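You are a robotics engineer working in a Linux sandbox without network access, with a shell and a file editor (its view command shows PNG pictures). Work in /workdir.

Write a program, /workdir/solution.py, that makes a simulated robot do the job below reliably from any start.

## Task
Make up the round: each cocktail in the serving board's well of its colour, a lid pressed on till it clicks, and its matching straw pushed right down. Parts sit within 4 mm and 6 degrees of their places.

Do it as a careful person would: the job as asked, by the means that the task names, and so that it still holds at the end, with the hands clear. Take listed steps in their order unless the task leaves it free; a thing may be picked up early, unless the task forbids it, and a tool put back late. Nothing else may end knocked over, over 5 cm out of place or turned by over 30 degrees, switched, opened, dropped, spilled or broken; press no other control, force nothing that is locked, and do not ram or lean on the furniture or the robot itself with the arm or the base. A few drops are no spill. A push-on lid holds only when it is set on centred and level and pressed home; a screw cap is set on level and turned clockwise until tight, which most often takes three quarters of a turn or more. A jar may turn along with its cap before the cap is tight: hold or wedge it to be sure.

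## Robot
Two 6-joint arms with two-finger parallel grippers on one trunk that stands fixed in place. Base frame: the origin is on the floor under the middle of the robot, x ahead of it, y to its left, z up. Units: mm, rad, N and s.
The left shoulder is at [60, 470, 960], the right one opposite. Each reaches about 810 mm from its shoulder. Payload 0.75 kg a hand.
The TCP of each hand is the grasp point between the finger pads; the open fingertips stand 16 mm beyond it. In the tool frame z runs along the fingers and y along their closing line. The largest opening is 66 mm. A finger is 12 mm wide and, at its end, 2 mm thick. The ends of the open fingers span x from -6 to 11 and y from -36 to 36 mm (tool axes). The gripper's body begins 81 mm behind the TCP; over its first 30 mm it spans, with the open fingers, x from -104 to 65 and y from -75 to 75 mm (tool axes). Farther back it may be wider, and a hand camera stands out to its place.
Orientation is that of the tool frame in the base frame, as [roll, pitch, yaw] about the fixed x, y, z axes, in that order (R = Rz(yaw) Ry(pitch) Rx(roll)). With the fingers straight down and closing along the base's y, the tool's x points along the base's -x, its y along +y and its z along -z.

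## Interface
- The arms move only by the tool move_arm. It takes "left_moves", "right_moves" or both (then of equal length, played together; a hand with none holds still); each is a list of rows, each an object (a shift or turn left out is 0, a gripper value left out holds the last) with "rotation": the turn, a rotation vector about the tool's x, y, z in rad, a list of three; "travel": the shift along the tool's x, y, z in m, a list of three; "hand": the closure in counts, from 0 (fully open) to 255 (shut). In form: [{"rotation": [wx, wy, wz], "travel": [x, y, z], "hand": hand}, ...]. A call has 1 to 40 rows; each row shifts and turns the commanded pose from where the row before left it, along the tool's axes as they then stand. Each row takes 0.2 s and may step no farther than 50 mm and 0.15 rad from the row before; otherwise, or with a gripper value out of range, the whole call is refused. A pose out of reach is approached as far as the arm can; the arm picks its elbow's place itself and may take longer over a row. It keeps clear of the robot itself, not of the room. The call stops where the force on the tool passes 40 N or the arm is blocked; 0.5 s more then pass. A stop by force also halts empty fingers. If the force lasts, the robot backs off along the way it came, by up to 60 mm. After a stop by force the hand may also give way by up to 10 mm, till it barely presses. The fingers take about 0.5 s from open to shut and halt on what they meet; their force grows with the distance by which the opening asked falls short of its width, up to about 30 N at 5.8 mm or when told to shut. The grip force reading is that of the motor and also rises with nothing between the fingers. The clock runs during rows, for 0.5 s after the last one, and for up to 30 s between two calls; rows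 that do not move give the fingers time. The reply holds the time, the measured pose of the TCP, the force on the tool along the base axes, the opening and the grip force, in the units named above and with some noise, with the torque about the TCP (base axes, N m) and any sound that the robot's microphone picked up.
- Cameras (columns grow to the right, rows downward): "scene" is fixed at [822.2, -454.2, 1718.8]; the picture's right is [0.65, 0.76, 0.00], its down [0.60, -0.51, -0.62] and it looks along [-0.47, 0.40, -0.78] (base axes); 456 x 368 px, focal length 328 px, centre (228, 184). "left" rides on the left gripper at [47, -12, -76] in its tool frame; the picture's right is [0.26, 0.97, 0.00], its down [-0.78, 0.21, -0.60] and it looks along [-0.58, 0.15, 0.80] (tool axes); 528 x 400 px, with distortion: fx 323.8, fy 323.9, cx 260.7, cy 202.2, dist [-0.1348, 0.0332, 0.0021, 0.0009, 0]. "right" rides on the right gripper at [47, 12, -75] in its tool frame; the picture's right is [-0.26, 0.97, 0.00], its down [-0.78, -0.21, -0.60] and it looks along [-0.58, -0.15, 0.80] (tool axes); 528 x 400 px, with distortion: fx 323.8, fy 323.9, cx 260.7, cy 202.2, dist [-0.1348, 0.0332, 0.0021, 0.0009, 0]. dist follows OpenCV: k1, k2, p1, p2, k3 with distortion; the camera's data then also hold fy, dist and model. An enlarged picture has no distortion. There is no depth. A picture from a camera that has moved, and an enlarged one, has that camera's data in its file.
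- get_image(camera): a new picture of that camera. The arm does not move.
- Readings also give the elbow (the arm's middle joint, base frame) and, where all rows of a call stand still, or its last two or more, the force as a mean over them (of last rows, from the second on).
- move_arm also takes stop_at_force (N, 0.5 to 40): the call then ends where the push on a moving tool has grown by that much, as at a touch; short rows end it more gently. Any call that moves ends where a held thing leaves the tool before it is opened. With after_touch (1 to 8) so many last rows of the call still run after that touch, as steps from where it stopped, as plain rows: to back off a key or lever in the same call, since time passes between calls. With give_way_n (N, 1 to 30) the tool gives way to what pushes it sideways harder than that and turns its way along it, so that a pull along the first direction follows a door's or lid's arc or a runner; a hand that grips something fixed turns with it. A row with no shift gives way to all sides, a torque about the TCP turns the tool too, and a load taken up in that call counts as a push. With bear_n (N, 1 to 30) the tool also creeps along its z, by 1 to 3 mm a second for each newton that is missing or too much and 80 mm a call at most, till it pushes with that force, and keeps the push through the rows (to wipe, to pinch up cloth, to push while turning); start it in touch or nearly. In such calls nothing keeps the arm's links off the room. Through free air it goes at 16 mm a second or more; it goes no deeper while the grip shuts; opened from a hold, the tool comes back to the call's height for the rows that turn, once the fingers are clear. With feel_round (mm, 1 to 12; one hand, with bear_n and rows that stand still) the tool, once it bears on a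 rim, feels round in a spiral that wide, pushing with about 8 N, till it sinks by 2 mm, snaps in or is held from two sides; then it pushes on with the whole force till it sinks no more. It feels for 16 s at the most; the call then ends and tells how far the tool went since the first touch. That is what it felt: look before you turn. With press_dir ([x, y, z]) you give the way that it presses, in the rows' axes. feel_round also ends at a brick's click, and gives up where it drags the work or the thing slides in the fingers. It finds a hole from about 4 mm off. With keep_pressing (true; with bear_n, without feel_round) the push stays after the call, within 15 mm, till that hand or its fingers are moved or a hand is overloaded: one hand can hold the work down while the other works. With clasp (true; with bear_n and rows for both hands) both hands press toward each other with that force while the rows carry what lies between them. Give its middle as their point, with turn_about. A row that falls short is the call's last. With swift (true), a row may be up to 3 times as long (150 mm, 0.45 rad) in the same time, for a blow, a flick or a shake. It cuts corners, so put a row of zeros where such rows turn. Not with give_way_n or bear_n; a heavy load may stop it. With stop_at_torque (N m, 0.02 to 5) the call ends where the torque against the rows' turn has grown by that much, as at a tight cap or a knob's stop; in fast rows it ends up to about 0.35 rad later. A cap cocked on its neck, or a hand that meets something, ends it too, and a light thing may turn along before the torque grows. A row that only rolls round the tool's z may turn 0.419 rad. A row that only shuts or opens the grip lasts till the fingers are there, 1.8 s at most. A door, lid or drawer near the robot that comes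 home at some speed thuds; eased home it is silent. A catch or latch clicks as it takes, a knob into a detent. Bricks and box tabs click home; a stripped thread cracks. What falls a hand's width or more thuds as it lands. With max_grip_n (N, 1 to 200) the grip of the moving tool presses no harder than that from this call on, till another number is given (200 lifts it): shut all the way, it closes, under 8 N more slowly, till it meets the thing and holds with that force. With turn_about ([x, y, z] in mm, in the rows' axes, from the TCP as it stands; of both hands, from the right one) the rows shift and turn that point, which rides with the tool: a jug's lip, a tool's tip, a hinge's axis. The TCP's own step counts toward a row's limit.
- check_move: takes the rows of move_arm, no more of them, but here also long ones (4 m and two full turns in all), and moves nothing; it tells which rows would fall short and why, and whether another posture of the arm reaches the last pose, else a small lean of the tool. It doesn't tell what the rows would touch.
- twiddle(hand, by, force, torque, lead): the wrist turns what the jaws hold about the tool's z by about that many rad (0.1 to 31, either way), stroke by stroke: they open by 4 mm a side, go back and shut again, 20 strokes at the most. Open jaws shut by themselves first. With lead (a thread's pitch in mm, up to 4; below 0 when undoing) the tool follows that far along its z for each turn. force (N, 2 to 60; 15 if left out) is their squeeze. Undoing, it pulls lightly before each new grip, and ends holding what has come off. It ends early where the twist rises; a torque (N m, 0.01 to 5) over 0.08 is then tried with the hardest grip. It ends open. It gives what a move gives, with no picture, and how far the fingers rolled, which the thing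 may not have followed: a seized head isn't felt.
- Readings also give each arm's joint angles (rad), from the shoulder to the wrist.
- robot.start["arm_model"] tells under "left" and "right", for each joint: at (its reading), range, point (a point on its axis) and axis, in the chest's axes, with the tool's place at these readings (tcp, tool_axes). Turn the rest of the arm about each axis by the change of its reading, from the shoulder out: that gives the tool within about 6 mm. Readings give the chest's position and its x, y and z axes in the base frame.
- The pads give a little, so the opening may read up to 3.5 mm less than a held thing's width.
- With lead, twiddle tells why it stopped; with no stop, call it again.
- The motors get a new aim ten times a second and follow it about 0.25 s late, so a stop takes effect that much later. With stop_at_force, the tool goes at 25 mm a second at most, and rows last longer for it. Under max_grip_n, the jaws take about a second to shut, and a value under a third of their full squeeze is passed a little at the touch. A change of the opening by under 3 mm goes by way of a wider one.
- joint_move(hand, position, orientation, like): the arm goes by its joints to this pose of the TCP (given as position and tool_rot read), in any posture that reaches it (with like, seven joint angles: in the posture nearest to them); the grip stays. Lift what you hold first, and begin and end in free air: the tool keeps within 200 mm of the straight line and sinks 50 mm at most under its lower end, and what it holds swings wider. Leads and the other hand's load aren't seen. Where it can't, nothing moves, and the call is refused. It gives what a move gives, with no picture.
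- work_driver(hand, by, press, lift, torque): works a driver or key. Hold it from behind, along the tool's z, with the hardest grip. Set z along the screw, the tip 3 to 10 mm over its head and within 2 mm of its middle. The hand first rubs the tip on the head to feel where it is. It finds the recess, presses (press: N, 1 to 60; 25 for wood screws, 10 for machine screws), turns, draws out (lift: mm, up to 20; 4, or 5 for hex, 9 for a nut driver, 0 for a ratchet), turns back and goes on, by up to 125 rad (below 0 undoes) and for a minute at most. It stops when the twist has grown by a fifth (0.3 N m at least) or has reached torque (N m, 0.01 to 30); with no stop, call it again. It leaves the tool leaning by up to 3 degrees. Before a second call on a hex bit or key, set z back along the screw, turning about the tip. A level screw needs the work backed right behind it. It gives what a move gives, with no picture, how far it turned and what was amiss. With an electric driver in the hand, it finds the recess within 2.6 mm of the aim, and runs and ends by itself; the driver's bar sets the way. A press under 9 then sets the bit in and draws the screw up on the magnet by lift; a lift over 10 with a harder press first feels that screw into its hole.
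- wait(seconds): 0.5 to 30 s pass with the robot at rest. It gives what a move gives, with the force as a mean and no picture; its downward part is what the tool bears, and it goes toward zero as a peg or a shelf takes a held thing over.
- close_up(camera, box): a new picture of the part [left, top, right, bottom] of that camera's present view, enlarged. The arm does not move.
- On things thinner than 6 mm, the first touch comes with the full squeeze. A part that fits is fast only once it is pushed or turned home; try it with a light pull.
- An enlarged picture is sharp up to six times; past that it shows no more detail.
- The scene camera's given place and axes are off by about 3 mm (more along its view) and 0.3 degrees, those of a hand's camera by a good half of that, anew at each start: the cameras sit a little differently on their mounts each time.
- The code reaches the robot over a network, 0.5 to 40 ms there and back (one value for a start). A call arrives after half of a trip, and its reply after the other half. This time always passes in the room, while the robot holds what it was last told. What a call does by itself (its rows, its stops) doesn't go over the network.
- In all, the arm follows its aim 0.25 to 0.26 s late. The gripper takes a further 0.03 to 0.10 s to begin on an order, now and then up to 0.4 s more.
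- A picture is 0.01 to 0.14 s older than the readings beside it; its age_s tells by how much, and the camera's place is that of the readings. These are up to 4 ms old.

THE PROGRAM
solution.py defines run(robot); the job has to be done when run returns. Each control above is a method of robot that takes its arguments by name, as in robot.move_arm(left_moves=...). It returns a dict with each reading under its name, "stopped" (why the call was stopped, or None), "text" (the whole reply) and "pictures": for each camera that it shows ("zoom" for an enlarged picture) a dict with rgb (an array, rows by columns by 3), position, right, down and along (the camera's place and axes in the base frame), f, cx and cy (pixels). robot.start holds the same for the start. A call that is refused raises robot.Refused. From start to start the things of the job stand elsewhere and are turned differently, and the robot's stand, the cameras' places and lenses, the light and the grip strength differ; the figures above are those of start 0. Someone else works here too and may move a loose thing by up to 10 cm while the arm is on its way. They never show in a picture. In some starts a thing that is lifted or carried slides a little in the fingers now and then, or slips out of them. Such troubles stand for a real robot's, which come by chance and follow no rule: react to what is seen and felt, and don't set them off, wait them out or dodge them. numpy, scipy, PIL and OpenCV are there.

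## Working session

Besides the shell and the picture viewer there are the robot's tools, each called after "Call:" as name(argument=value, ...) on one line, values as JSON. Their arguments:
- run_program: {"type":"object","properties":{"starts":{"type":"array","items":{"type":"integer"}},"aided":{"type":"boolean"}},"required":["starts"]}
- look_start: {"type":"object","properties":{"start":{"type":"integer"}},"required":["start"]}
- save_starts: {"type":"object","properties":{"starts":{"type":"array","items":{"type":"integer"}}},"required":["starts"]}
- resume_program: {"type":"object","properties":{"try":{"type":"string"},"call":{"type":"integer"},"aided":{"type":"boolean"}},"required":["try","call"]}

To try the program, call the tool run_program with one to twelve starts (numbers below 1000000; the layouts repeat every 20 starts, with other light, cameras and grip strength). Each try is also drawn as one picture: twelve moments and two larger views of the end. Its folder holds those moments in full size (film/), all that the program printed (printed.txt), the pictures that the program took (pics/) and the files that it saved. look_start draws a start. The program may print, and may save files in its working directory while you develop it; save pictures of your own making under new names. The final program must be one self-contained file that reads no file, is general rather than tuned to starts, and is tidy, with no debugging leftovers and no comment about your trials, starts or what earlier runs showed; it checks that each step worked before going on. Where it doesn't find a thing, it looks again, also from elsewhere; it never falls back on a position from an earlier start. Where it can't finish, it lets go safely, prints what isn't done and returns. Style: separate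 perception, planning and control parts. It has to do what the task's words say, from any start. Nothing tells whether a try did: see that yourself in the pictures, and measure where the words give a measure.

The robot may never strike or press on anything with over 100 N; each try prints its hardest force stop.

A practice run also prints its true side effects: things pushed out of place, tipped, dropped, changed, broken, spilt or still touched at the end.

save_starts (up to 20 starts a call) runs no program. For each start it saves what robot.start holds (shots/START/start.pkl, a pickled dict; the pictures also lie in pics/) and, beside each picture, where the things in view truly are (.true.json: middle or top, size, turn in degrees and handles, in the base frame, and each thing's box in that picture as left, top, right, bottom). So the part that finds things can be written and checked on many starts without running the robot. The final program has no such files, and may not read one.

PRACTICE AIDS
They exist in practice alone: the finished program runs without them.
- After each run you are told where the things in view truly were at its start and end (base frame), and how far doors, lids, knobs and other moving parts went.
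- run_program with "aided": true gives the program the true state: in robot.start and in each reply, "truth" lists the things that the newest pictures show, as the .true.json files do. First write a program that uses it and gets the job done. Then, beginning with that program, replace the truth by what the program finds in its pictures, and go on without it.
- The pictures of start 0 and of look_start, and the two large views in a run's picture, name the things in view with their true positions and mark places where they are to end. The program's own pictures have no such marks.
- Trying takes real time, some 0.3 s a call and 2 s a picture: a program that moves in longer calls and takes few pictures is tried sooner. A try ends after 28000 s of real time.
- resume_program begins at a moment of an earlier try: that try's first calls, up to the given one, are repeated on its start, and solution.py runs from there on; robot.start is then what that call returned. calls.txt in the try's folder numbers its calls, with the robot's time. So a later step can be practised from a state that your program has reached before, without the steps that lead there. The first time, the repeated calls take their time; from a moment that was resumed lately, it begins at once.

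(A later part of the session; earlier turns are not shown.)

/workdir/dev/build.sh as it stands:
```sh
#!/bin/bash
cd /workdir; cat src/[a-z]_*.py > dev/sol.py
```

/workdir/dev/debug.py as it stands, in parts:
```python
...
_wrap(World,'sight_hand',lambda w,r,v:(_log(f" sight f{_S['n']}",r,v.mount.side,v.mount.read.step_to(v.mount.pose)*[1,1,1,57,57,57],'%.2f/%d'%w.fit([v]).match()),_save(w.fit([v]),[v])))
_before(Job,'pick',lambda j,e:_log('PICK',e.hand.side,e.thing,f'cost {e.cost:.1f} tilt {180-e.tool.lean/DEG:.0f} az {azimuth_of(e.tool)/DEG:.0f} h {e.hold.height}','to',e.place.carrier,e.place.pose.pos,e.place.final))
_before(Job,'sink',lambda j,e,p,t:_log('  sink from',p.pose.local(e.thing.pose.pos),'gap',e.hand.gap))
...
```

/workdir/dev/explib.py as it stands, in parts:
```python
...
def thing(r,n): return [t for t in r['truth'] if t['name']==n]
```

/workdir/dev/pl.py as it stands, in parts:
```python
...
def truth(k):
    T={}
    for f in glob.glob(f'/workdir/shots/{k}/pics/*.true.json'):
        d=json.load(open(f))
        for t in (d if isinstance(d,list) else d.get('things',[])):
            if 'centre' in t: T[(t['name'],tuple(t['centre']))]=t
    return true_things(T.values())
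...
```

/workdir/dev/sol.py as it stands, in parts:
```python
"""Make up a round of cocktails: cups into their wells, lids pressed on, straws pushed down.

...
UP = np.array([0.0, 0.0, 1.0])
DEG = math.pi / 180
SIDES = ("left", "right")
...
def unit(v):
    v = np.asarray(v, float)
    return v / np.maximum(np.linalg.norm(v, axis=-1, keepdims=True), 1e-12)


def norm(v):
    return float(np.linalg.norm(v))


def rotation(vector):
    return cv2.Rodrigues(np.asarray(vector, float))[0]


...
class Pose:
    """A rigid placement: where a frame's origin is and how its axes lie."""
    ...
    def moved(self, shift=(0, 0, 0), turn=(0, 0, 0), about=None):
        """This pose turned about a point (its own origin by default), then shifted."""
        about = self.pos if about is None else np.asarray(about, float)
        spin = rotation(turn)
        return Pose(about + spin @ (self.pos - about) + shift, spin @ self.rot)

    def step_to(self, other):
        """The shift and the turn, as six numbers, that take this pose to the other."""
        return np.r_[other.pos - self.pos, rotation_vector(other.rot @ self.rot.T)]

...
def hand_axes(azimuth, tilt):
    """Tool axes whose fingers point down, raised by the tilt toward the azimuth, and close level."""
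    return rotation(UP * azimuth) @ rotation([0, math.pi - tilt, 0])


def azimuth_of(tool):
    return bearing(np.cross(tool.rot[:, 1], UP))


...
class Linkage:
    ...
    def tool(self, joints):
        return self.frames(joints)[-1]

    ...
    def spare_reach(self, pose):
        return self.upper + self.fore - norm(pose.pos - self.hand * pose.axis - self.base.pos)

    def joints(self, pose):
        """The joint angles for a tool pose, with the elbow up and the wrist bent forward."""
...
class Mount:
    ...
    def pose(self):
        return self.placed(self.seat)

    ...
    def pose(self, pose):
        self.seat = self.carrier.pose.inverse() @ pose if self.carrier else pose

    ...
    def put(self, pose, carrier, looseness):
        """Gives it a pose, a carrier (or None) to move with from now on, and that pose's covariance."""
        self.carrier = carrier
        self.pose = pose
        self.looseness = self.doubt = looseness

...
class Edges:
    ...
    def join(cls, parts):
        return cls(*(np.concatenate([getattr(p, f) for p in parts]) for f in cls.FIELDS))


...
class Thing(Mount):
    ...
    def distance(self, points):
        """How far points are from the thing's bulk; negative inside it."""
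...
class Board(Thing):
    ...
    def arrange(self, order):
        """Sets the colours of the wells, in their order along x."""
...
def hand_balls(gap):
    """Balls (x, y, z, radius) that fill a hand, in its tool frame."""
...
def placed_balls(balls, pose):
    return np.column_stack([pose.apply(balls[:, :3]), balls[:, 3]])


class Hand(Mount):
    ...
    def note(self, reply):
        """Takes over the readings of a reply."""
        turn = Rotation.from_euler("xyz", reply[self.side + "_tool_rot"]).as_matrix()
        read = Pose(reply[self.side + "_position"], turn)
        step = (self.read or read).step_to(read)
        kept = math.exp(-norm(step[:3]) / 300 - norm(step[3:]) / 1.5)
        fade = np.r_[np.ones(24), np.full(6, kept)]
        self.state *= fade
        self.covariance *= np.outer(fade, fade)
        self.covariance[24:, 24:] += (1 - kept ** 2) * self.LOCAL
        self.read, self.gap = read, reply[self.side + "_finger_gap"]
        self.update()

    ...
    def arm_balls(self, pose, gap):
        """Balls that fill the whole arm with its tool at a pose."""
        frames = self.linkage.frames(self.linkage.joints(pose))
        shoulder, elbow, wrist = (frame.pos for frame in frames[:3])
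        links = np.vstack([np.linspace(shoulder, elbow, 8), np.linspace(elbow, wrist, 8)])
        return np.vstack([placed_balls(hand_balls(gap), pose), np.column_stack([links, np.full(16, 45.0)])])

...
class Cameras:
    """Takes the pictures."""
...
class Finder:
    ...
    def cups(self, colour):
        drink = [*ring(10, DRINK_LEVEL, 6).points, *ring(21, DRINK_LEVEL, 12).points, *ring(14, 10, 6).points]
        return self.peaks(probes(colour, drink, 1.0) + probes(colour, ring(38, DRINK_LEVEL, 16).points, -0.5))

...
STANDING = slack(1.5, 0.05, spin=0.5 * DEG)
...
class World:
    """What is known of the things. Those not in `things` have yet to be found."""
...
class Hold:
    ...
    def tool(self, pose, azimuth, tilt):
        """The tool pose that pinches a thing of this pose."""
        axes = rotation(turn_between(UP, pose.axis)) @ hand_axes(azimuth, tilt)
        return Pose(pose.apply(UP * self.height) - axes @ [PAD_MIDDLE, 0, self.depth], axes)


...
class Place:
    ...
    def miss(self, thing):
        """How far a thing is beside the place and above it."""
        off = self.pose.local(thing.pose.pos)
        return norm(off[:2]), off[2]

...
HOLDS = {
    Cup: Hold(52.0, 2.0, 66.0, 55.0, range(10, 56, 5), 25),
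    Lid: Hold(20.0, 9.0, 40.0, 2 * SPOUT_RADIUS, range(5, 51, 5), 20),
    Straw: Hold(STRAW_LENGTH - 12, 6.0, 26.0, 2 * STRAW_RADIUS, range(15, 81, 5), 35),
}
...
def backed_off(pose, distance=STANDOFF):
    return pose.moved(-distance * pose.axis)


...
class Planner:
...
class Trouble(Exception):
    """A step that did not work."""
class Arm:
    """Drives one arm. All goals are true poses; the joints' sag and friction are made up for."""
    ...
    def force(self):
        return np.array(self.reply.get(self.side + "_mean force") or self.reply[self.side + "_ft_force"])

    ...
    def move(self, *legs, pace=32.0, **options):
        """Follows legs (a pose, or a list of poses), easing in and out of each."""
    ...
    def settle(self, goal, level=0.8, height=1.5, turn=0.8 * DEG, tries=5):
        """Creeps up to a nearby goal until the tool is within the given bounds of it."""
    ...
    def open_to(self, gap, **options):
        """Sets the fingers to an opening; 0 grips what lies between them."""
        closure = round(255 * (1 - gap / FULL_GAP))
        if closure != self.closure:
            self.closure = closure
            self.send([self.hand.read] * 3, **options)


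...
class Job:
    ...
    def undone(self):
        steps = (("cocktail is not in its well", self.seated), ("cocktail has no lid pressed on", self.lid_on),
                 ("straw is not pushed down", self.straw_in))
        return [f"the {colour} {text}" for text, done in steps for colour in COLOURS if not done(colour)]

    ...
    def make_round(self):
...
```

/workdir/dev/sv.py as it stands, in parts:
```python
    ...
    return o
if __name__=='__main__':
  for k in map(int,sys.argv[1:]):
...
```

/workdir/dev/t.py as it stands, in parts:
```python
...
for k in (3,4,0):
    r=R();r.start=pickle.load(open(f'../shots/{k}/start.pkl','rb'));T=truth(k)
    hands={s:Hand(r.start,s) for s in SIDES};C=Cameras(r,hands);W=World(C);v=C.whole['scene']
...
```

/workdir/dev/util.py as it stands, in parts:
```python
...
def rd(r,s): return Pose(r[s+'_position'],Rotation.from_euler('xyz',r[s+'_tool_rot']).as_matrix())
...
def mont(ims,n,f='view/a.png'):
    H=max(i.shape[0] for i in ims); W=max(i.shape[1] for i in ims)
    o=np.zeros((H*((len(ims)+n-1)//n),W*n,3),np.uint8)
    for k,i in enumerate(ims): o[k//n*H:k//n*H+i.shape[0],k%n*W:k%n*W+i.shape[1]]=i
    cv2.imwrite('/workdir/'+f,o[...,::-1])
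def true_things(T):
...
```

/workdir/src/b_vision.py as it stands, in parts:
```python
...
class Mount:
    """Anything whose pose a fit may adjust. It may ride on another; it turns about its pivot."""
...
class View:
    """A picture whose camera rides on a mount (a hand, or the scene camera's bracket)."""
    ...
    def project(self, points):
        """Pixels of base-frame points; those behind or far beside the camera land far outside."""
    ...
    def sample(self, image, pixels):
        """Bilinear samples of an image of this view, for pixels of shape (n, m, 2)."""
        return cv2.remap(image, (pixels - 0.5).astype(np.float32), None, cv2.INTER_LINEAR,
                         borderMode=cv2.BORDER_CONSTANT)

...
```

```bash
cd /workdir; cat > dev/mock.py <<'E'
"""kinematic mock: tests the planning logic with the truth; no vision, no sag"""
import sys,glob,time
from util import *
import sol
def raw(k):
    T={}
    for f in glob.glob(f'/workdir/shots/{k}/pics/*.true.json'):
        d=json.load(open(f))
        for t in (d if isinstance(d,list) else d.get('things',[])):
            if 'centre' in t: T[(t['name'],tuple(t['centre']))]=t
    return list(T.values())
class Clutter(Thing):
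    def __init__(s,t):
        super().__init__(Pose(np.array(t['centre'])-[0,0,t['size'][2]/2],rotation([0,0,t['yaw']*DEG])));s.name=t['name']
        if abs(t['size'][0]-t['size'][1])<4: s.cones=(((t['size'][0]/2,)*2,(0,t['size'][2])),)
        else: s.block=tuple(t['size'])
    def __str__(s): return s.name
class Dummy: pass
class Mock:
    class Refused(Exception): pass
    def __init__(s,k,verbose=False):
        s.start=pickle.load(open(f'/workdir/shots/{k}/start.pkl','rb'));s.R=raw(k);s.v=verbose
        s.pose={x:rd(s.start,x) for x in SIDES};s.gap={x:66. for x in SIDES};s.clock=0;s.job=None;s.worst={};s.calls=0
        s.clutter=[Clutter(t) for t in s.R if not any(w in t['name'] for w in('board','stand','cocktail','straw','cup lid'))]
        s.heard=''
    def note(s,key,val):
        if val<s.worst.get(key,(99,))[0]: s.worst[key]=(val,round(s.clock))
    def check(s,x):
        J=s.job;h=J.hands[x];o=J.hands['left' if x=='right' else 'right']
        B=h.arm_balls(s.pose[x],s.gap[x]);O=o.arm_balls(s.pose[o.side],s.gap[o.side])
        s.note('arms',(cdist(B[:,:3],O[:,:3])-B[:,3:]-O[:,3]).min())
        s.note('reach',h.linkage.spare_reach(s.pose[x]));s.note('wrist',h.linkage.joints(s.pose[x])[4]/DEG)
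        held=[t for t in J.world.things if t.carrier is h]
        for t in J.world.things+s.clutter:
            if t.carrier is h or t is s.target.get(x): continue
            s.note('hand:'+('clutter' if t in s.clutter else 'thing'),(t.distance(B[:,:3])-B[:,3]).min())
            for c in held:
                if not isinstance(t,(Board,Stand)) and norm((t.pose.pos-(s.pose[x]@c.seat).pos)[:2])>6:
                    b=placed_balls(c.balls,s.pose[x]@c.seat);s.note('held:'+type(c).__name__,(t.distance(b[:,:3])-b[:,3]).min())
    target={}
    def move_arm(s,left_moves=None,right_moves=None,**o):
        s.calls+=1
        for x,rows in(('left',left_moves),('right',right_moves)):
            for r in rows or []:
                assert norm(r['travel'])<=.0501 and norm(r['rotation'])<=.1501
                s.pose[x]=s.pose[x]@Pose(np.array(r['travel'])*1000,rotation(r['rotation']));s.clock+=.2
                g=66*(1-r['hand']/255);t=s.target.get(x)
                s.gap[x]=max(g,{Cup:52.2,Lid:17.3,Straw:6.5}[type(t)]) if t else g
                s.check(x)
        s.clock+=.5
        r={'stopped':None,'text':'','clock':s.clock}
        if s.heard: r['heard']=s.heard;s.heard=''
        for x in SIDES:
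            r[x+'_position']=s.pose[x].pos;r[x+'_tool_rot']=Rotation.from_matrix(s.pose[x].rot).as_euler('xyz');r[x+'_finger_gap']=s.gap[x];r[x+'_ft_force']=[0,0,0]
        return r
Arm.SAG=np.zeros(6);Arm.PLAY=np.zeros(6);Arm.GIVE=np.zeros(6)
Cameras.take=lambda s,n:Dummy();Cameras.enlarge=lambda s,*a:Dummy();Cameras.seat_of=staticmethod(lambda p,h:Pose((0,0,0)))
World.look=lambda *a,**k:True;World.sight_hand=lambda *a:True;World.reconcile=lambda *a:None
M=None
def survey(w,views):
    if w.things: return
    lids=iter(w.lids)
    T=true_things(M.R)
    for t in sorted(T,key=lambda t:isinstance(t,Straw)):
        m={Board:lambda:w.board,Stand:lambda:w.stand,Cup:lambda:w.cups[t.colour],Lid:lambda:next(lids),Straw:lambda:w.straws[t.colour]}[type(t)]()
        m.put(t.pose,w.stand if isinstance(t,Straw) else None,STANDING);w.things.append(m)
    w.board.arrange(('teal','yellow','red','purple'))
World.survey=survey
_press=Arm.press
def press(a,f,**o):
    J=M.job
    for t in J.world.things:
        if t.carrier is a.hand and f>3:
            p=M.place;d=p.miss(t)[1]
            if d>.1 and d<8: M.pose[a.side]=M.pose[a.side].moved(-UP*d);M.heard='snap' if isinstance(t,Lid) and p.final else ''
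    return _press(a,f,**o)
Arm.press=press
_sink=Job.sink
def sink(j,e,p,*a,**k): M.place=p;return _sink(j,e,p,*a,**k)
Job.sink=sink
_pick=Job.pick
def pick(j,e):
    M.target[e.hand.side]=e.thing;M.log.append(f"{e.hand.side[0].upper()}{(e.thing.colour or '')[:1]}{type(e.thing).__name__[0]}{'' if e.place.final else '*'}{e.cost:.0f}")
    if M.v:print(f'{M.clock:.0f} PICK',e.hand.side,e.thing,e.thing.pose.pos,f'cost {e.cost:.1f} tilt {180-e.tool.lean/DEG:.0f} az {azimuth_of(e.tool)/DEG:.0f} h {e.hold.height}',e.place.pose.pos)
    return _pick(j,e)
Job.pick=pick
_route=Planner.route
def route(p,h,g,*a,**k):
    r=_route(p,h,g,*a,**k)
    if M.v:print('   route',h.side,h.pose.pos,*[x.pos if isinstance(x,Pose) else x[len(x)//2].pos for x in r])
    return r
Planner.route=route
_ti=Trouble.__init__
def _tinit(s,*a): Exception.__init__(s,*a);M.log.append('TROUBLE:'+a[0])
Trouble.__init__=_tinit
def one(k,v=False):
    global M
    M=Mock(k,v);M.log=[];M.target={};t=time.time()
    M.job=J=Job(M)
    try:J.make_round()
    except Trouble as e:print('  raised',e)
    print(k,' '.join(M.log),J.undone(),f'{M.clock:.0f}s {M.calls}c cpu{time.time()-t:.0f}','|',' '.join(f'{a} {b[0]:.0f}@{b[1]}' for a,b in sorted(M.worst.items())),flush=True)
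if __name__=='__main__':
    ks=[int(a) for a in sys.argv[1:] if a!='v']
    for k in ks or range(20): one(k,'v' in sys.argv)
E
cd dev; ./build.sh; timeout 500 python mock.py 1 v 2>&1 | tail -60
```

```text
   route right [ 273.8  -90.9 1067. ] [ 273.8  -90.9 1067. ] [ 265.4 -263.1 1083.5] [ 257.  -435.3 1100. ]
   route left [ 306.9  176.1 1067.4] [ 306.9  176.1 1067.4] [ 282.   305.7 1083.7] [ 257.2  435.3 1100. ]
   route left [ 257.2  435.3 1100. ] [ 257.2  435.3 1100. ] [ 257.2  435.3 1100. ] [ 257.2  435.3 1100. ]
   route right [ 257.  -435.3 1100. ] [ 257.  -435.3 1100. ] [ 257.  -435.3 1100. ] [ 257.  -435.3 1100. ]
   route left [ 257.2  435.3 1100. ] [ 257.2  435.3 1100. ] [ 309.2  268.1 1112.4] [ 361.3  100.9 1124.7]
18 PICK right teal cup [ 495. -325.  850.] cost 2.8 tilt 30 az 48 h 52.0 [492.5  23.9 856. ]
   route right [ 257.  -435.3 1100. ] [ 257.  -435.3 1100. ] [ 367.4 -389.8 1033.8] [ 477.8 -344.4  952.9]
   route right [ 496.1 -323.8  950.2] [ 496.1 -323.8 1005.2] [ 492.8 -151.6 1005.2] [493.5  25.1 945.2]
42 PICK right yellow cup [ 422. -457.  850.] cost 0.0 tilt 25 az 2 h 52.0 [490.9 -62.2 856. ]
   route right [475.4   4.4 958.9] [475.4   4.4 967.7] [ 438.  -226.7  967.7] [ 400.6 -457.8  954.9]
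   route right [ 423.9 -456.9  950.1] [ 423.9 -456.9 1005.1] [ 459.4 -251.6 1005.1] [492.3 -60.9 945.1]
69 PICK right red cup [ 521. -448.  850.] cost 0.0 tilt 25 az 3 h 52.0 [ 489.4 -148.2  856. ]
   route right [475.4 -76.8 960.9] [475.4 -76.8 982.7] [ 488.  -270.4  982.7] [ 499.7 -449.   954.9]
   route right [ 522.9 -447.9  950.1] [ 522.9 -447.9 1005.1] [ 506.9 -297.5 1005.1] [ 490.9 -147.1  945.1]
93 PICK right purple cup [ 393. -340.  850.] cost 0.1 tilt 25 az 21 h 52.0 [ 487.9 -234.3  856. ]
   route right [ 472.3 -161.1  960.9] [ 472.3 -161.1  967.7] [ 419.8 -259.9  967.7] [ 373.1 -347.8  954.9]
   route right [ 394.7 -339.3  950.1] [ 394.7 -339.3 1005.1] [ 442.1 -286.2 1005.1] [ 489.4 -233.2  945.1]
114 PICK right lid [429. 128. 850.] cost 6.2 tilt 45 az 48 h 20.0 [ 487.9 -234.3  928.3]
   route right [ 471.3 -247.7  960.9] [ 471.3 -247.7 1012.7] [ 477.4  -80.7 1016.3] [400.3  95.8 917.4]
   route right [426.2 124.8 923.5] [426.2 124.8 978.5] [456.1 -62.3 978.5] [ 483.8 -235.   974.5]
   route right [ 445.3 -241.   995.7] [ 445.3 -241.   995.7] [ 400.5 -278.3 1064. ] [ 361.3 -311.  1123.8]
143 PICK left lid [538. 141. 850.] cost 7.9 tilt 35 az -45 h 20.0 [491.7 -19.1 934. ]
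   route left [ 361.3  100.9 1124.7] [ 361.3  100.9 1124.7] [ 437.4  133.  1046.1] [513.6 165.  924.1]
   route left [536.1 142.9 924.1] [536.1 142.9 994.1] [511.7  57.7 994.1] [490.3 -16.8 975.1]
   route left [ 473.8   10.1 1008.1] [ 473.8   10.1 1008.1] [ 417.6   55.5 1066.4] [ 361.3  100.9 1124.7]
167 PICK right lid [491.7 -19.1 934. ] cost 3.5 tilt 35 az 66 h 20.0 [492.5  23.9 928.3]
   route right [ 361.3 -311.  1123.8] [ 361.3 -311.  1123.8] [ 419.6 -180.7 1066. ] [ 477.9  -50.5 1008.1]
   route right [ 490.6  -21.6 1008.1] [ 490.6  -21.6 1008.1] [ 490.6    2.6 1000.3] [490.7  21.9 975.1]
   route right [ 469.9   -1.8 1002.4] [ 469.9   -1.8 1002.4] [ 415.6 -156.4 1063.1] [ 361.3 -311.  1123.8]
192 PICK left lid [366. 275. 850.] cost 11.1 tilt 50 az 7 h 20.0 [ 490.2 -105.2  934. ]
   route left [ 361.3  100.9 1124.7] [ 361.3  100.9 1124.7] [ 340.3  184.9 1045.6] [319.3 268.9 913.4]
   route left [361.1 274.4 923.1] [ 361.1  274.4 1008.1] [ 424.2   86.6 1008.1] [ 487.2 -101.2  974.1]
   route left [462.  -67.5 997.4] [462.  -67.5 997.4] [ 411.6   16.7 1061.1] [ 361.3  100.9 1124.7]
221 PICK right lid [ 490.2 -105.2  934. ] cost 2.6 tilt 20 az 40 h 20.0 [490.9 -62.2 928.3]
   route right [ 361.3 -311.  1123.8] [ 361.3 -311.  1123.8] [ 421.5 -209.2 1066.6] [ 475.7 -117.5 1015.2]
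   route right [ 490.  -105.4 1008.5] [ 490.  -105.4 1008.5] [ 490.4  -81.5 1000.7] [490.8 -62.3 975.5]
   route right [ 477.1  -75.3 1009.5] [ 477.1  -75.3 1009.5] [ 416.4 -198.7 1069.4] [ 361.3 -311.  1123.8]
244 PICK left purple straw [397. 365. 856.] cost 8.3 tilt 50 az 13 h 128.0 [ 460.6  -14.7 1000. ]
   route left [ 361.3  100.9 1124.7] [ 361.3  100.9 1124.7] [ 357.3  228.  1083.1] [ 353.3  355.2 1025.5]
   route left [ 394.4  364.4 1035.2] [ 394.4  364.4 1084.2] [ 426.6  175.9 1109.2] [ 458.9  -12.6 1134.2]
260 PICK right purple straw [ 460.6  -14.7 1000. ] cost 5.9 tilt 60 az 69 h 65.0 [ 487.9 -234.3  860. ]
   route right [ 361.3 -311.  1123.8] [ 361.3 -311.  1123.8] [ 401.6 -186.7 1111. ] [ 441.9  -62.5 1098.1]
   route left [ 418.6   36.1 1187.2] [ 418.6   36.1 1187.2] [ 390.    68.5 1156. ] [ 361.3  100.9 1124.7]
   route right [ 459.2  -18.1 1070.6] [ 459.2  -18.1 1070.6] [ 472.5 -132.9 1068. ] [ 484.3 -234.9 1035.2]
   route right [ 437.2 -242.2 1006.1] [ 437.2 -242.2 1006.1] [ 399.3 -276.6 1065. ] [ 361.3 -311.  1123.8]
293 PICK left yellow straw [364. 357. 856.] cost 2.3 tilt 55 az -40 h 128.0 [490.9 -62.2 860. ]
   route left [ 361.3  100.9 1124.7] [ 361.3  100.9 1124.7] [ 344.3  244.6 1073.1] [ 327.3  388.3 1021.4]
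   route left [ 361.6  359.1 1034.9] [ 361.6  359.1 1113.9] [ 425.3  149.7 1113.9] [ 488.9  -59.7 1098.5]
321 PICK left teal straw [430. 373. 856.] cost 0.4 tilt 40 az -5 h 128.0 [492.5  23.9 860. ]
   route left [ 460.6  -24.7 1025.4] [ 460.6  -24.7 1025.4] [ 425.7  183.1 1029.2] [ 393.2  376.  1032.7]
   route left [ 428.4  373.1 1035.5] [ 428.4  373.1 1114.5] [ 459.9  199.1 1114.5] [ 491.4   25.1 1099.1]
   route left [ 466.8   50.4 1036.7] [ 466.8   50.4 1036.7] [ 358.3  249.5 1069.4] [ 257.2  435.3 1100. ]
   route right [ 361.3 -311.  1123.8] [ 361.3 -311.  1123.8] [ 305.6 -377.3 1111.1] [ 257.  -435.3 1100. ]
   route left [ 257.2  435.3 1100. ] [ 257.2  435.3 1100. ] [ 257.2  435.3 1100. ] [ 257.2  435.3 1100. ]
   route right [ 257.  -435.3 1100. ] [ 257.  -435.3 1100. ] [ 257.  -435.3 1100. ] [ 257.  -435.3 1100. ]
1 RtC3 RyC0 RrC0 RpC0 RL6 LL*8 RL4 LL*11 RL3 LpS*8 RpS6 LyS2 LtS0 ['the red cocktail has no lid pressed on', 'the red straw is not pushed down'] 359s 183c cpu33 | arms -4@125 hand:clutter 48@66 hand:thing -1@252 held:Cup 22@55 held:Lid -0@158 held:Straw 26@255 reach 6@33 wrist 13@277
```

```bash
cd /workdir; cat > dev/probe2.py <<'E'

np.set_printoptions(precision=1,suppress=True,linewidth=200)
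def rows_to(here,poses,hand):
    out=[]
    for p in poses:
        st=here.step_to(p);out.append({"travel":(st[:3]@here.rot/1000).tolist(),"rotation":(st[3:]@here.rot).tolist(),"hand":hand});here=p
    return out
def gapof(L,R,pl,pr,gl,gr):
    A=L.arm_balls(pl,gl);B=R.arm_balls(pr,gr);d=cdist(A[:,:3],B[:,:3])-A[:,3:]-B[:,3];i,j=np.unravel_index(d.argmin(),d.shape)
    return f'{d.min():.0f} ({i},{j})'
def run(robot):
    J=Job(robot);L,R=J.hands['left'],J.hands['right'];aL,aR=J.arms[L],J.arms[R]
    aR.move(Pose([300,-300,1100],hand_axes(60*DEG,40*DEG)))
    straw=Pose([460,-15,1000])
    g=HOLDS[Straw].tool(straw,-45*DEG,50*DEG)
    aL.open_to(7);aL.move(g);aL.settle(g);aR.open_to(26)
    print(len(hand_balls(20)))
    n=0
    for h in (100,80,65,50):
      for az,tilt in ((69,60),(45,60),(69,80),(20,70)):
        t=replace(HOLDS[Straw],height=h).tool(straw,az*DEG,tilt*DEG)
        ps=[backed_off(t,d) for d in (120,60,40,30,20,10,0)]
        r=robot.check_move(right_moves=rows_to(R.read,ps,aR.closure))
        print(h,az,tilt,gapof(L,R,L.pose,t,7,26),r['text'][:260].replace('\n',' | '))
        if not n:print(r.keys())
        n+=1
E
cat dev/sol.py dev/probe2.py > solution.py
```

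```text
(no output)
```

Call:
run_program(starts=[1])

```text
start 1: the program ran to its end; ended at 14 s after 23 calls; force stops 0; side effects: none; picture: runs/012_start1/film.png
truly, at the start (base frame, mm): serving board middle [479.0, -105.0, 864.0], turned -91.0 degrees; teal cocktail middle [495.0, -325.0, 889.0], turned -92.0 degrees; teal straw middle [430.0, 373.0, 926.0], turned -76.0 degrees; yellow cocktail middle [422.0, -457.0, 889.0], turned -69.0 degrees; yellow straw middle [364.0, 357.0, 926.0], turned -76.0 degrees; red cocktail middle [521.0, -448.0, 889.0], turned 75.0 degrees; red straw middle [463.0, 381.0, 926.0], turned -76.0 degrees; purple cocktail middle [393.0, -340.0, 889.0], turned 122.0 degrees; purple straw middle [397.0, 365.0, 926.0], turned -76.0 degrees; cup lid middle [429.0, 128.0, 862.0], turned -87.0 degrees; cup lid middle [366.0, 275.0, 862.0], turned -88.0 degrees; cup lid middle [538.0, 141.0, 862.0], turned -161.0 degrees; cup lid middle [513.0, 262.0, 862.0], turned -62.0 degrees; straw stand middle [414.0, 369.0, 870.0], turned 14.0 degrees; jigger middle [640.0, 120.0, 894.0], turned -90.0 degrees; plastic cup middle [615.0, -110.0, 887.0], turned 30.0 degrees
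truly, at the end (base frame, mm): serving board middle [479.0, -105.0, 864.0], turned -91.0 degrees; teal cocktail middle [495.0, -325.0, 889.0], turned -92.0 degrees; teal straw middle [430.0, 373.0, 926.0], turned -76.0 degrees; yellow cocktail middle [422.0, -457.0, 889.0], turned -69.0 degrees; yellow straw middle [364.0, 357.0, 926.0], turned -76.0 degrees; red cocktail middle [521.0, -448.0, 889.0], turned 75.0 degrees; red straw middle [463.0, 381.0, 926.0], turned -76.0 degrees; purple cocktail middle [393.0, -340.0, 889.0], turned 122.0 degrees; purple straw middle [397.0, 365.0, 926.0], turned -76.0 degrees; cup lid middle [429.0, 128.0, 862.0], turned -87.0 degrees; cup lid middle [366.0, 275.0, 862.0], turned -88.0 degrees; cup lid middle [538.0, 141.0, 862.0], turned -161.0 degrees; cup lid middle [513.0, 262.0, 862.0], turned -62.0 degrees; plastic cup middle [615.0, -110.0, 887.0], turned 30.0 degrees; plastic cup middle [670.0, -30.0, 887.0], turned -10.0 degrees; jigger middle [640.0, 120.0, 894.0], turned -90.0 degrees
70
100 69 60 2 (28,31) every row is in reach
dict_keys(['stopped', 'text', 'every row is in reach', 'pictures'])
100 45 60 -4 (34,37) every row is in reach
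100 69 80 9 (22,25) every row is in reach
100 20 70 -8 (48,64) every row is in reach
80 69 60 16 (28,37) every row is in reach
80 45 60 9 (34,43) every row is in reach
80 69 80 26 (16,31) every row is in reach
80 20 70 -8 (48,64) every row is in reach
65 69 60 25 (22,37) every row is in reach
65 45 60 15 (42,66) every row is in reach
65 69 80 38 (10,31) every row is in reach
65 20 70 -9 (48,66) every row is in reach
50 69 60 23 (36,66) every row is in reach
50 45 60 10 (42,66) every row is in reach
50 69 80 51 (4,30) every row is in reach
50 20 70 -7 (48,66) every row is in reach
```

```bash
cd /workdir; cat > solution.py <<'E'
import numpy as np
from scipy.spatial.transform import Rotation
def run(robot):
    r=robot.start;print(r['text'])
    R=Rotation.from_euler('xyz',r['right_tool_rot']).as_matrix()
    rows=[{"travel":(np.array(d)@R/1000).tolist(),"hand":255} for d in [(0,0,18)]*3+[(4,-25,0)]*14]
    r=robot.move_arm(right_moves=rows);print(r['text']);print({k:v for k,v in r.items() if not k.startswith(('left','right','text','chest'))})
E
```

```text
(no output)
```

Call:
resume_program(try="011_start1", call=137)

```text
start 1: the program ran to its end; ended at 197 s after 1 calls; force stops 0; side effects: w lid teal is still touched; picture: runs/013_start1/film.png
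truly, at the start (base frame, mm): serving board middle [479.0, -105.0, 864.0], turned -91.0 degrees; teal cocktail middle [495.0, -325.0, 889.0], turned -92.0 degrees; teal straw middle [430.0, 373.0, 926.0], turned -76.0 degrees; yellow cocktail middle [422.0, -457.0, 889.0], turned -69.0 degrees; yellow straw middle [364.0, 357.0, 926.0], turned -76.0 degrees; red cocktail middle [521.0, -448.0, 889.0], turned 75.0 degrees; red straw middle [463.0, 381.0, 926.0], turned -76.0 degrees; purple cocktail middle [393.0, -340.0, 889.0], turned 122.0 degrees; purple straw middle [397.0, 365.0, 926.0], turned -76.0 degrees; cup lid middle [429.0, 128.0, 862.0], turned -87.0 degrees; cup lid middle [366.0, 275.0, 862.0], turned -88.0 degrees; cup lid middle [538.0, 141.0, 862.0], turned -161.0 degrees; cup lid middle [513.0, 262.0, 862.0], turned -62.0 degrees; straw stand middle [414.0, 369.0, 870.0], turned 14.0 degrees; jigger middle [640.0, 120.0, 894.0], turned -90.0 degrees; plastic cup middle [615.0, -110.0, 887.0], turned 30.0 degrees
truly, at the end (base frame, mm): serving board middle [478.0, -106.0, 864.0], turned -91.0 degrees; teal cocktail middle [491.0, 22.0, 895.0], turned -92.0 degrees; teal straw middle [430.0, 373.0, 926.0], turned -76.0 degrees; yellow cocktail middle [490.0, -63.0, 895.0], turned -28.0 degrees; yellow straw middle [364.0, 357.0, 926.0], turned -76.0 degrees; red cocktail middle [488.0, -150.0, 895.0], turned 109.0 degrees; red straw middle [463.0, 381.0, 926.0], turned -76.0 degrees; purple cocktail middle [485.0, -235.0, 895.0], turned 140.0 degrees; purple straw middle [397.0, 365.0, 926.0], turned -76.0 degrees; cup lid middle [431.0, 128.0, 925.0], turned -87.0 degrees; cup lid middle [366.0, 275.0, 862.0], turned -88.0 degrees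; cup lid middle [538.0, 141.0, 862.0], turned -161.0 degrees; cup lid middle [513.0, 262.0, 862.0], turned -62.0 degrees; jigger middle [640.0, 120.0, 894.0], turned -90.0 degrees; straw stand middle [414.0, 369.0, 870.0], turned 14.0 degrees; sponge middle [640.0, 280.0, 866.0]
clock: 196.2
left_position: [365.2, 92.9, 1110.9]
left_tool_rot: [3.121, 0.367, 2.156]
left_ft_force: [-0.5, -0.2, -0.8]
left_moment: [0.09, -0.03, 0.02]
left_finger_gap: 66.0
left_grip_force: 0.2
left_joint angles: [0.883, 0.202, 0.0, 1.183, 0.017, 1.391, -0.099]
left_elbow: [134.9, 377.9, 1242.0]
right_position: [434.3, 121.0, 918.3]
right_tool_rot: [3.046, 0.758, -2.43]
right_ft_force: [0.5, 0.6, -4.1]
right_moment: [0.16, -0.1, 0.03]
right_finger_gap: 17.4
right_grip_force: 27.2
right_joint angles: [1.044, 0.867, 0.0, 0.857, -0.215, 0.677, 0.408]
right_elbow: [194.0, -239.0, 1109.0]
right joints allow a turn about the tool's z of: [2.618, -3.491]
chest position: [0.1, 0.0, 960.0]
chest axes: [[1.0, 0.0, 0.0], [0.0, 1.0, 0.0], [0.0, 0.0, 1.0]]
clock: 197.2
left_position: [365.2, 92.9, 1111.0]
left_tool_rot: [3.121, 0.367, 2.154]
left_ft_force: [0.5, 0.1, 1.0]
left_moment: [0.09, -0.03, 0.01]
left_finger_gap: 66.0
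left_grip_force: 0.0
left_joint angles: [0.883, 0.202, 0.0, 1.183, 0.017, 1.391, -0.101]
left_elbow: [134.9, 377.9, 1242.0]
right_position: [434.4, 120.8, 938.3]
right_tool_rot: [3.047, 0.756, -2.428]
right_ft_force: [1.8, 0.8, -3.9]
right_moment: [0.13, -0.15, 0.06]
right_finger_gap: 17.4
right_grip_force: 27.2
right_joint angles: [1.044, 0.855, 0.0, 0.812, -0.199, 0.733, 0.387]
right_elbow: [192.9, -240.2, 1112.0]
right hand out of reach, approached as far as the arm can: row 2 (row 2: the arm would meet the other arm; short by 16.0 mm and 0.0 rad)
right joints allow a turn about the tool's z of: [2.618, -3.316]
chest position: [0.1, 0.0, 960.0]
chest axes: [[1.0, 0.0, 0.0], [0.0, 1.0, 0.0], [0.0, 0.0, 1.0]]
{'stopped': None, 'clock': 197.2, 'pictures': {}}
```

```bash
cd /workdir; cat > dev/probe2.py <<'E'

np.set_printoptions(precision=1,suppress=True,linewidth=200)
def rows_to(here,poses,hand):
    out=[]
    for p in poses:
        st=here.step_to(p);out.append({"travel":(st[:3]@here.rot/1000).tolist(),"rotation":(st[3:]@here.rot).tolist(),"hand":hand});here=p
    return out
def gapof(L,R,pl,pr,gl,gr):
    A=L.arm_balls(pl,gl);B=R.arm_balls(pr,gr);d=cdist(A[:,:3],B[:,:3])-A[:,3:]-B[:,3];i,j=np.unravel_index(d.argmin(),d.shape)
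    return f'{d.min():.0f}({i},{j})'
def run(robot):
    import re
    J=Job(robot);L,R=J.hands['left'],J.hands['right'];aL,aR=J.arms[L],J.arms[R]
    aR.move(Pose([300,-300,1100],hand_axes(60*DEG,40*DEG)))
    straw=Pose([460,-15,1000])
    g=HOLDS[Straw].tool(straw,-45*DEG,50*DEG)
    aL.open_to(7);aL.move(g);aL.settle(g);aR.open_to(26)
    rng=np.random.default_rng(0)
    for n in range(36):
        az,tilt=rng.uniform(10,75),rng.uniform(20,80)
        if n<12: t=replace(HOLDS[Straw],height=rng.uniform(60,130)).tool(straw,az*DEG,tilt*DEG);t=t.moved(t.axis*40);d=-t.axis
        else:
            t=Pose(g.pos-g.axis*rng.uniform(0,250),hand_axes(az*DEG,tilt*DEG));t=t.moved(t.axis*rng.uniform(0,250));d=unit([rng.uniform(-.3,.3),-.3,-1])
        ps=[t.moved(d*k) for k in np.arange(300,-1,-8)]
        if R.linkage.spare_reach(t)<10 or R.linkage.spare_reach(ps[0])<10: continue
        r=robot.check_move(right_moves=rows_to(R.read,ps,aR.closure))
        m=re.search(r'row (\d+): ([^;]*);',r['text'])
        print(n,f'{az:.0f} {tilt:.0f} end',gapof(L,R,L.pose,t,7,26),*((m[2],gapof(L,R,L.pose,ps[int(m[1])-1],7,26)) if m else (r['text'][:150],)))
E
cat dev/sol.py dev/probe2.py > solution.py
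```

```text
(no output)
```

Call:
run_program(starts=[1], aided=true)

```text
start 1: the program ran to its end; ended at 14 s after 24 calls; force stops 0; side effects: none; picture: runs/014_start1/film.png
truly, at the start (base frame, mm): serving board middle [479.0, -105.0, 864.0], turned -91.0 degrees; teal cocktail middle [495.0, -325.0, 889.0], turned -92.0 degrees; teal straw middle [430.0, 373.0, 926.0], turned -76.0 degrees; yellow cocktail middle [422.0, -457.0, 889.0], turned -69.0 degrees; yellow straw middle [364.0, 357.0, 926.0], turned -76.0 degrees; red cocktail middle [521.0, -448.0, 889.0], turned 75.0 degrees; red straw middle [463.0, 381.0, 926.0], turned -76.0 degrees; purple cocktail middle [393.0, -340.0, 889.0], turned 122.0 degrees; purple straw middle [397.0, 365.0, 926.0], turned -76.0 degrees; cup lid middle [429.0, 128.0, 862.0], turned -87.0 degrees; cup lid middle [366.0, 275.0, 862.0], turned -88.0 degrees; cup lid middle [538.0, 141.0, 862.0], turned -161.0 degrees; cup lid middle [513.0, 262.0, 862.0], turned -62.0 degrees; straw stand middle [414.0, 369.0, 870.0], turned 14.0 degrees; jigger middle [640.0, 120.0, 894.0], turned -90.0 degrees; plastic cup middle [615.0, -110.0, 887.0], turned 30.0 degrees
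truly, at the end (base frame, mm): serving board middle [479.0, -105.0, 864.0], turned -91.0 degrees; teal cocktail middle [495.0, -325.0, 889.0], turned -92.0 degrees; teal straw middle [430.0, 373.0, 926.0], turned -76.0 degrees; yellow cocktail middle [422.0, -457.0, 889.0], turned -69.0 degrees; yellow straw middle [364.0, 357.0, 926.0], turned -76.0 degrees; red cocktail middle [521.0, -448.0, 889.0], turned 75.0 degrees; red straw middle [463.0, 381.0, 926.0], turned -76.0 degrees; purple cocktail middle [393.0, -340.0, 889.0], turned 122.0 degrees; purple straw middle [397.0, 365.0, 926.0], turned -76.0 degrees; cup lid middle [429.0, 128.0, 862.0], turned -87.0 degrees; cup lid middle [366.0, 275.0, 862.0], turned -88.0 degrees; cup lid middle [538.0, 141.0, 862.0], turned -161.0 degrees; cup lid middle [513.0, 262.0, 862.0], turned -62.0 degrees; plastic cup middle [615.0, -110.0, 887.0], turned 30.0 degrees; plastic cup middle [670.0, -30.0, 887.0], turned -10.0 degrees; jigger middle [640.0, 120.0, 894.0], turned -90.0 degrees
0 51 36 end -24(24,62) every row is in reach
1 11 69 end -26(46,53) the arm would meet the other arm -28(40,43)
2 49 64 end -9(28,43) every row is in reach
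3 71 69 end 7(36,66) every row is in reach
5 21 72 end -8(42,64) every row is in reach
6 29 45 end -17(32,62) every row is in reach
7 18 60 end -16(40,52) every row is in reach
8 50 43 end -25(32,45) every row is in reach
9 74 61 end -11(28,43) every row is in reach
10 55 43 end -14(30,62) every row is in reach
11 57 52 end -6(36,64) every row is in reach
15 26 73 end -36(38,67) every row is in reach
16 39 68 end -34(50,37) the arm can't take that pose from this posture 143(16,66)
18 23 77 end -46(67,37) the arm can't take that pose from this posture 118(22,66)
29 38 78 end -43(67,46) the arm can't take that pose from this posture 105(58,66)
31 46 69 end -48(68,52) the arm can't take that pose from this posture 89(58,66)
33 49 71 end -51(36,67) the arm can't take that pose from this posture -10(19,66)
```

```bash
cd /workdir/dev; cat > top.py <<'E'
from util import *
ims=[]
for k in range(20):
    st=pickle.load(open(f'../shots/{k}/start.pkl','rb'))
    v=View(st['pictures']['scene'],Mount(Pose((0,0,0))),Pose((0,0,0)))
    xs=np.arange(750,100,-3.);ys=np.arange(580,-580,-3.)
    P=np.dstack(np.broadcast_arrays(xs[:,None],ys[None],850.))
    im=v.sample(v.rgb,v.project(P))
    im=np.clip(im*(130/np.median(im[60:150])),0,255).astype(np.uint8)
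    for x in (200,300,400): cv2.line(im,(0,int((750-x)/3)),(10,int((750-x)/3)),(255,255,0),1)
    cv2.line(im,(193,200),(193,216),(255,255,0),1)
    cv2.putText(im,str(k),(12,14),0,.5,(255,255,0));ims.append(im)
mont(ims,4)
E
python top.py
```

```text
(no output)
```

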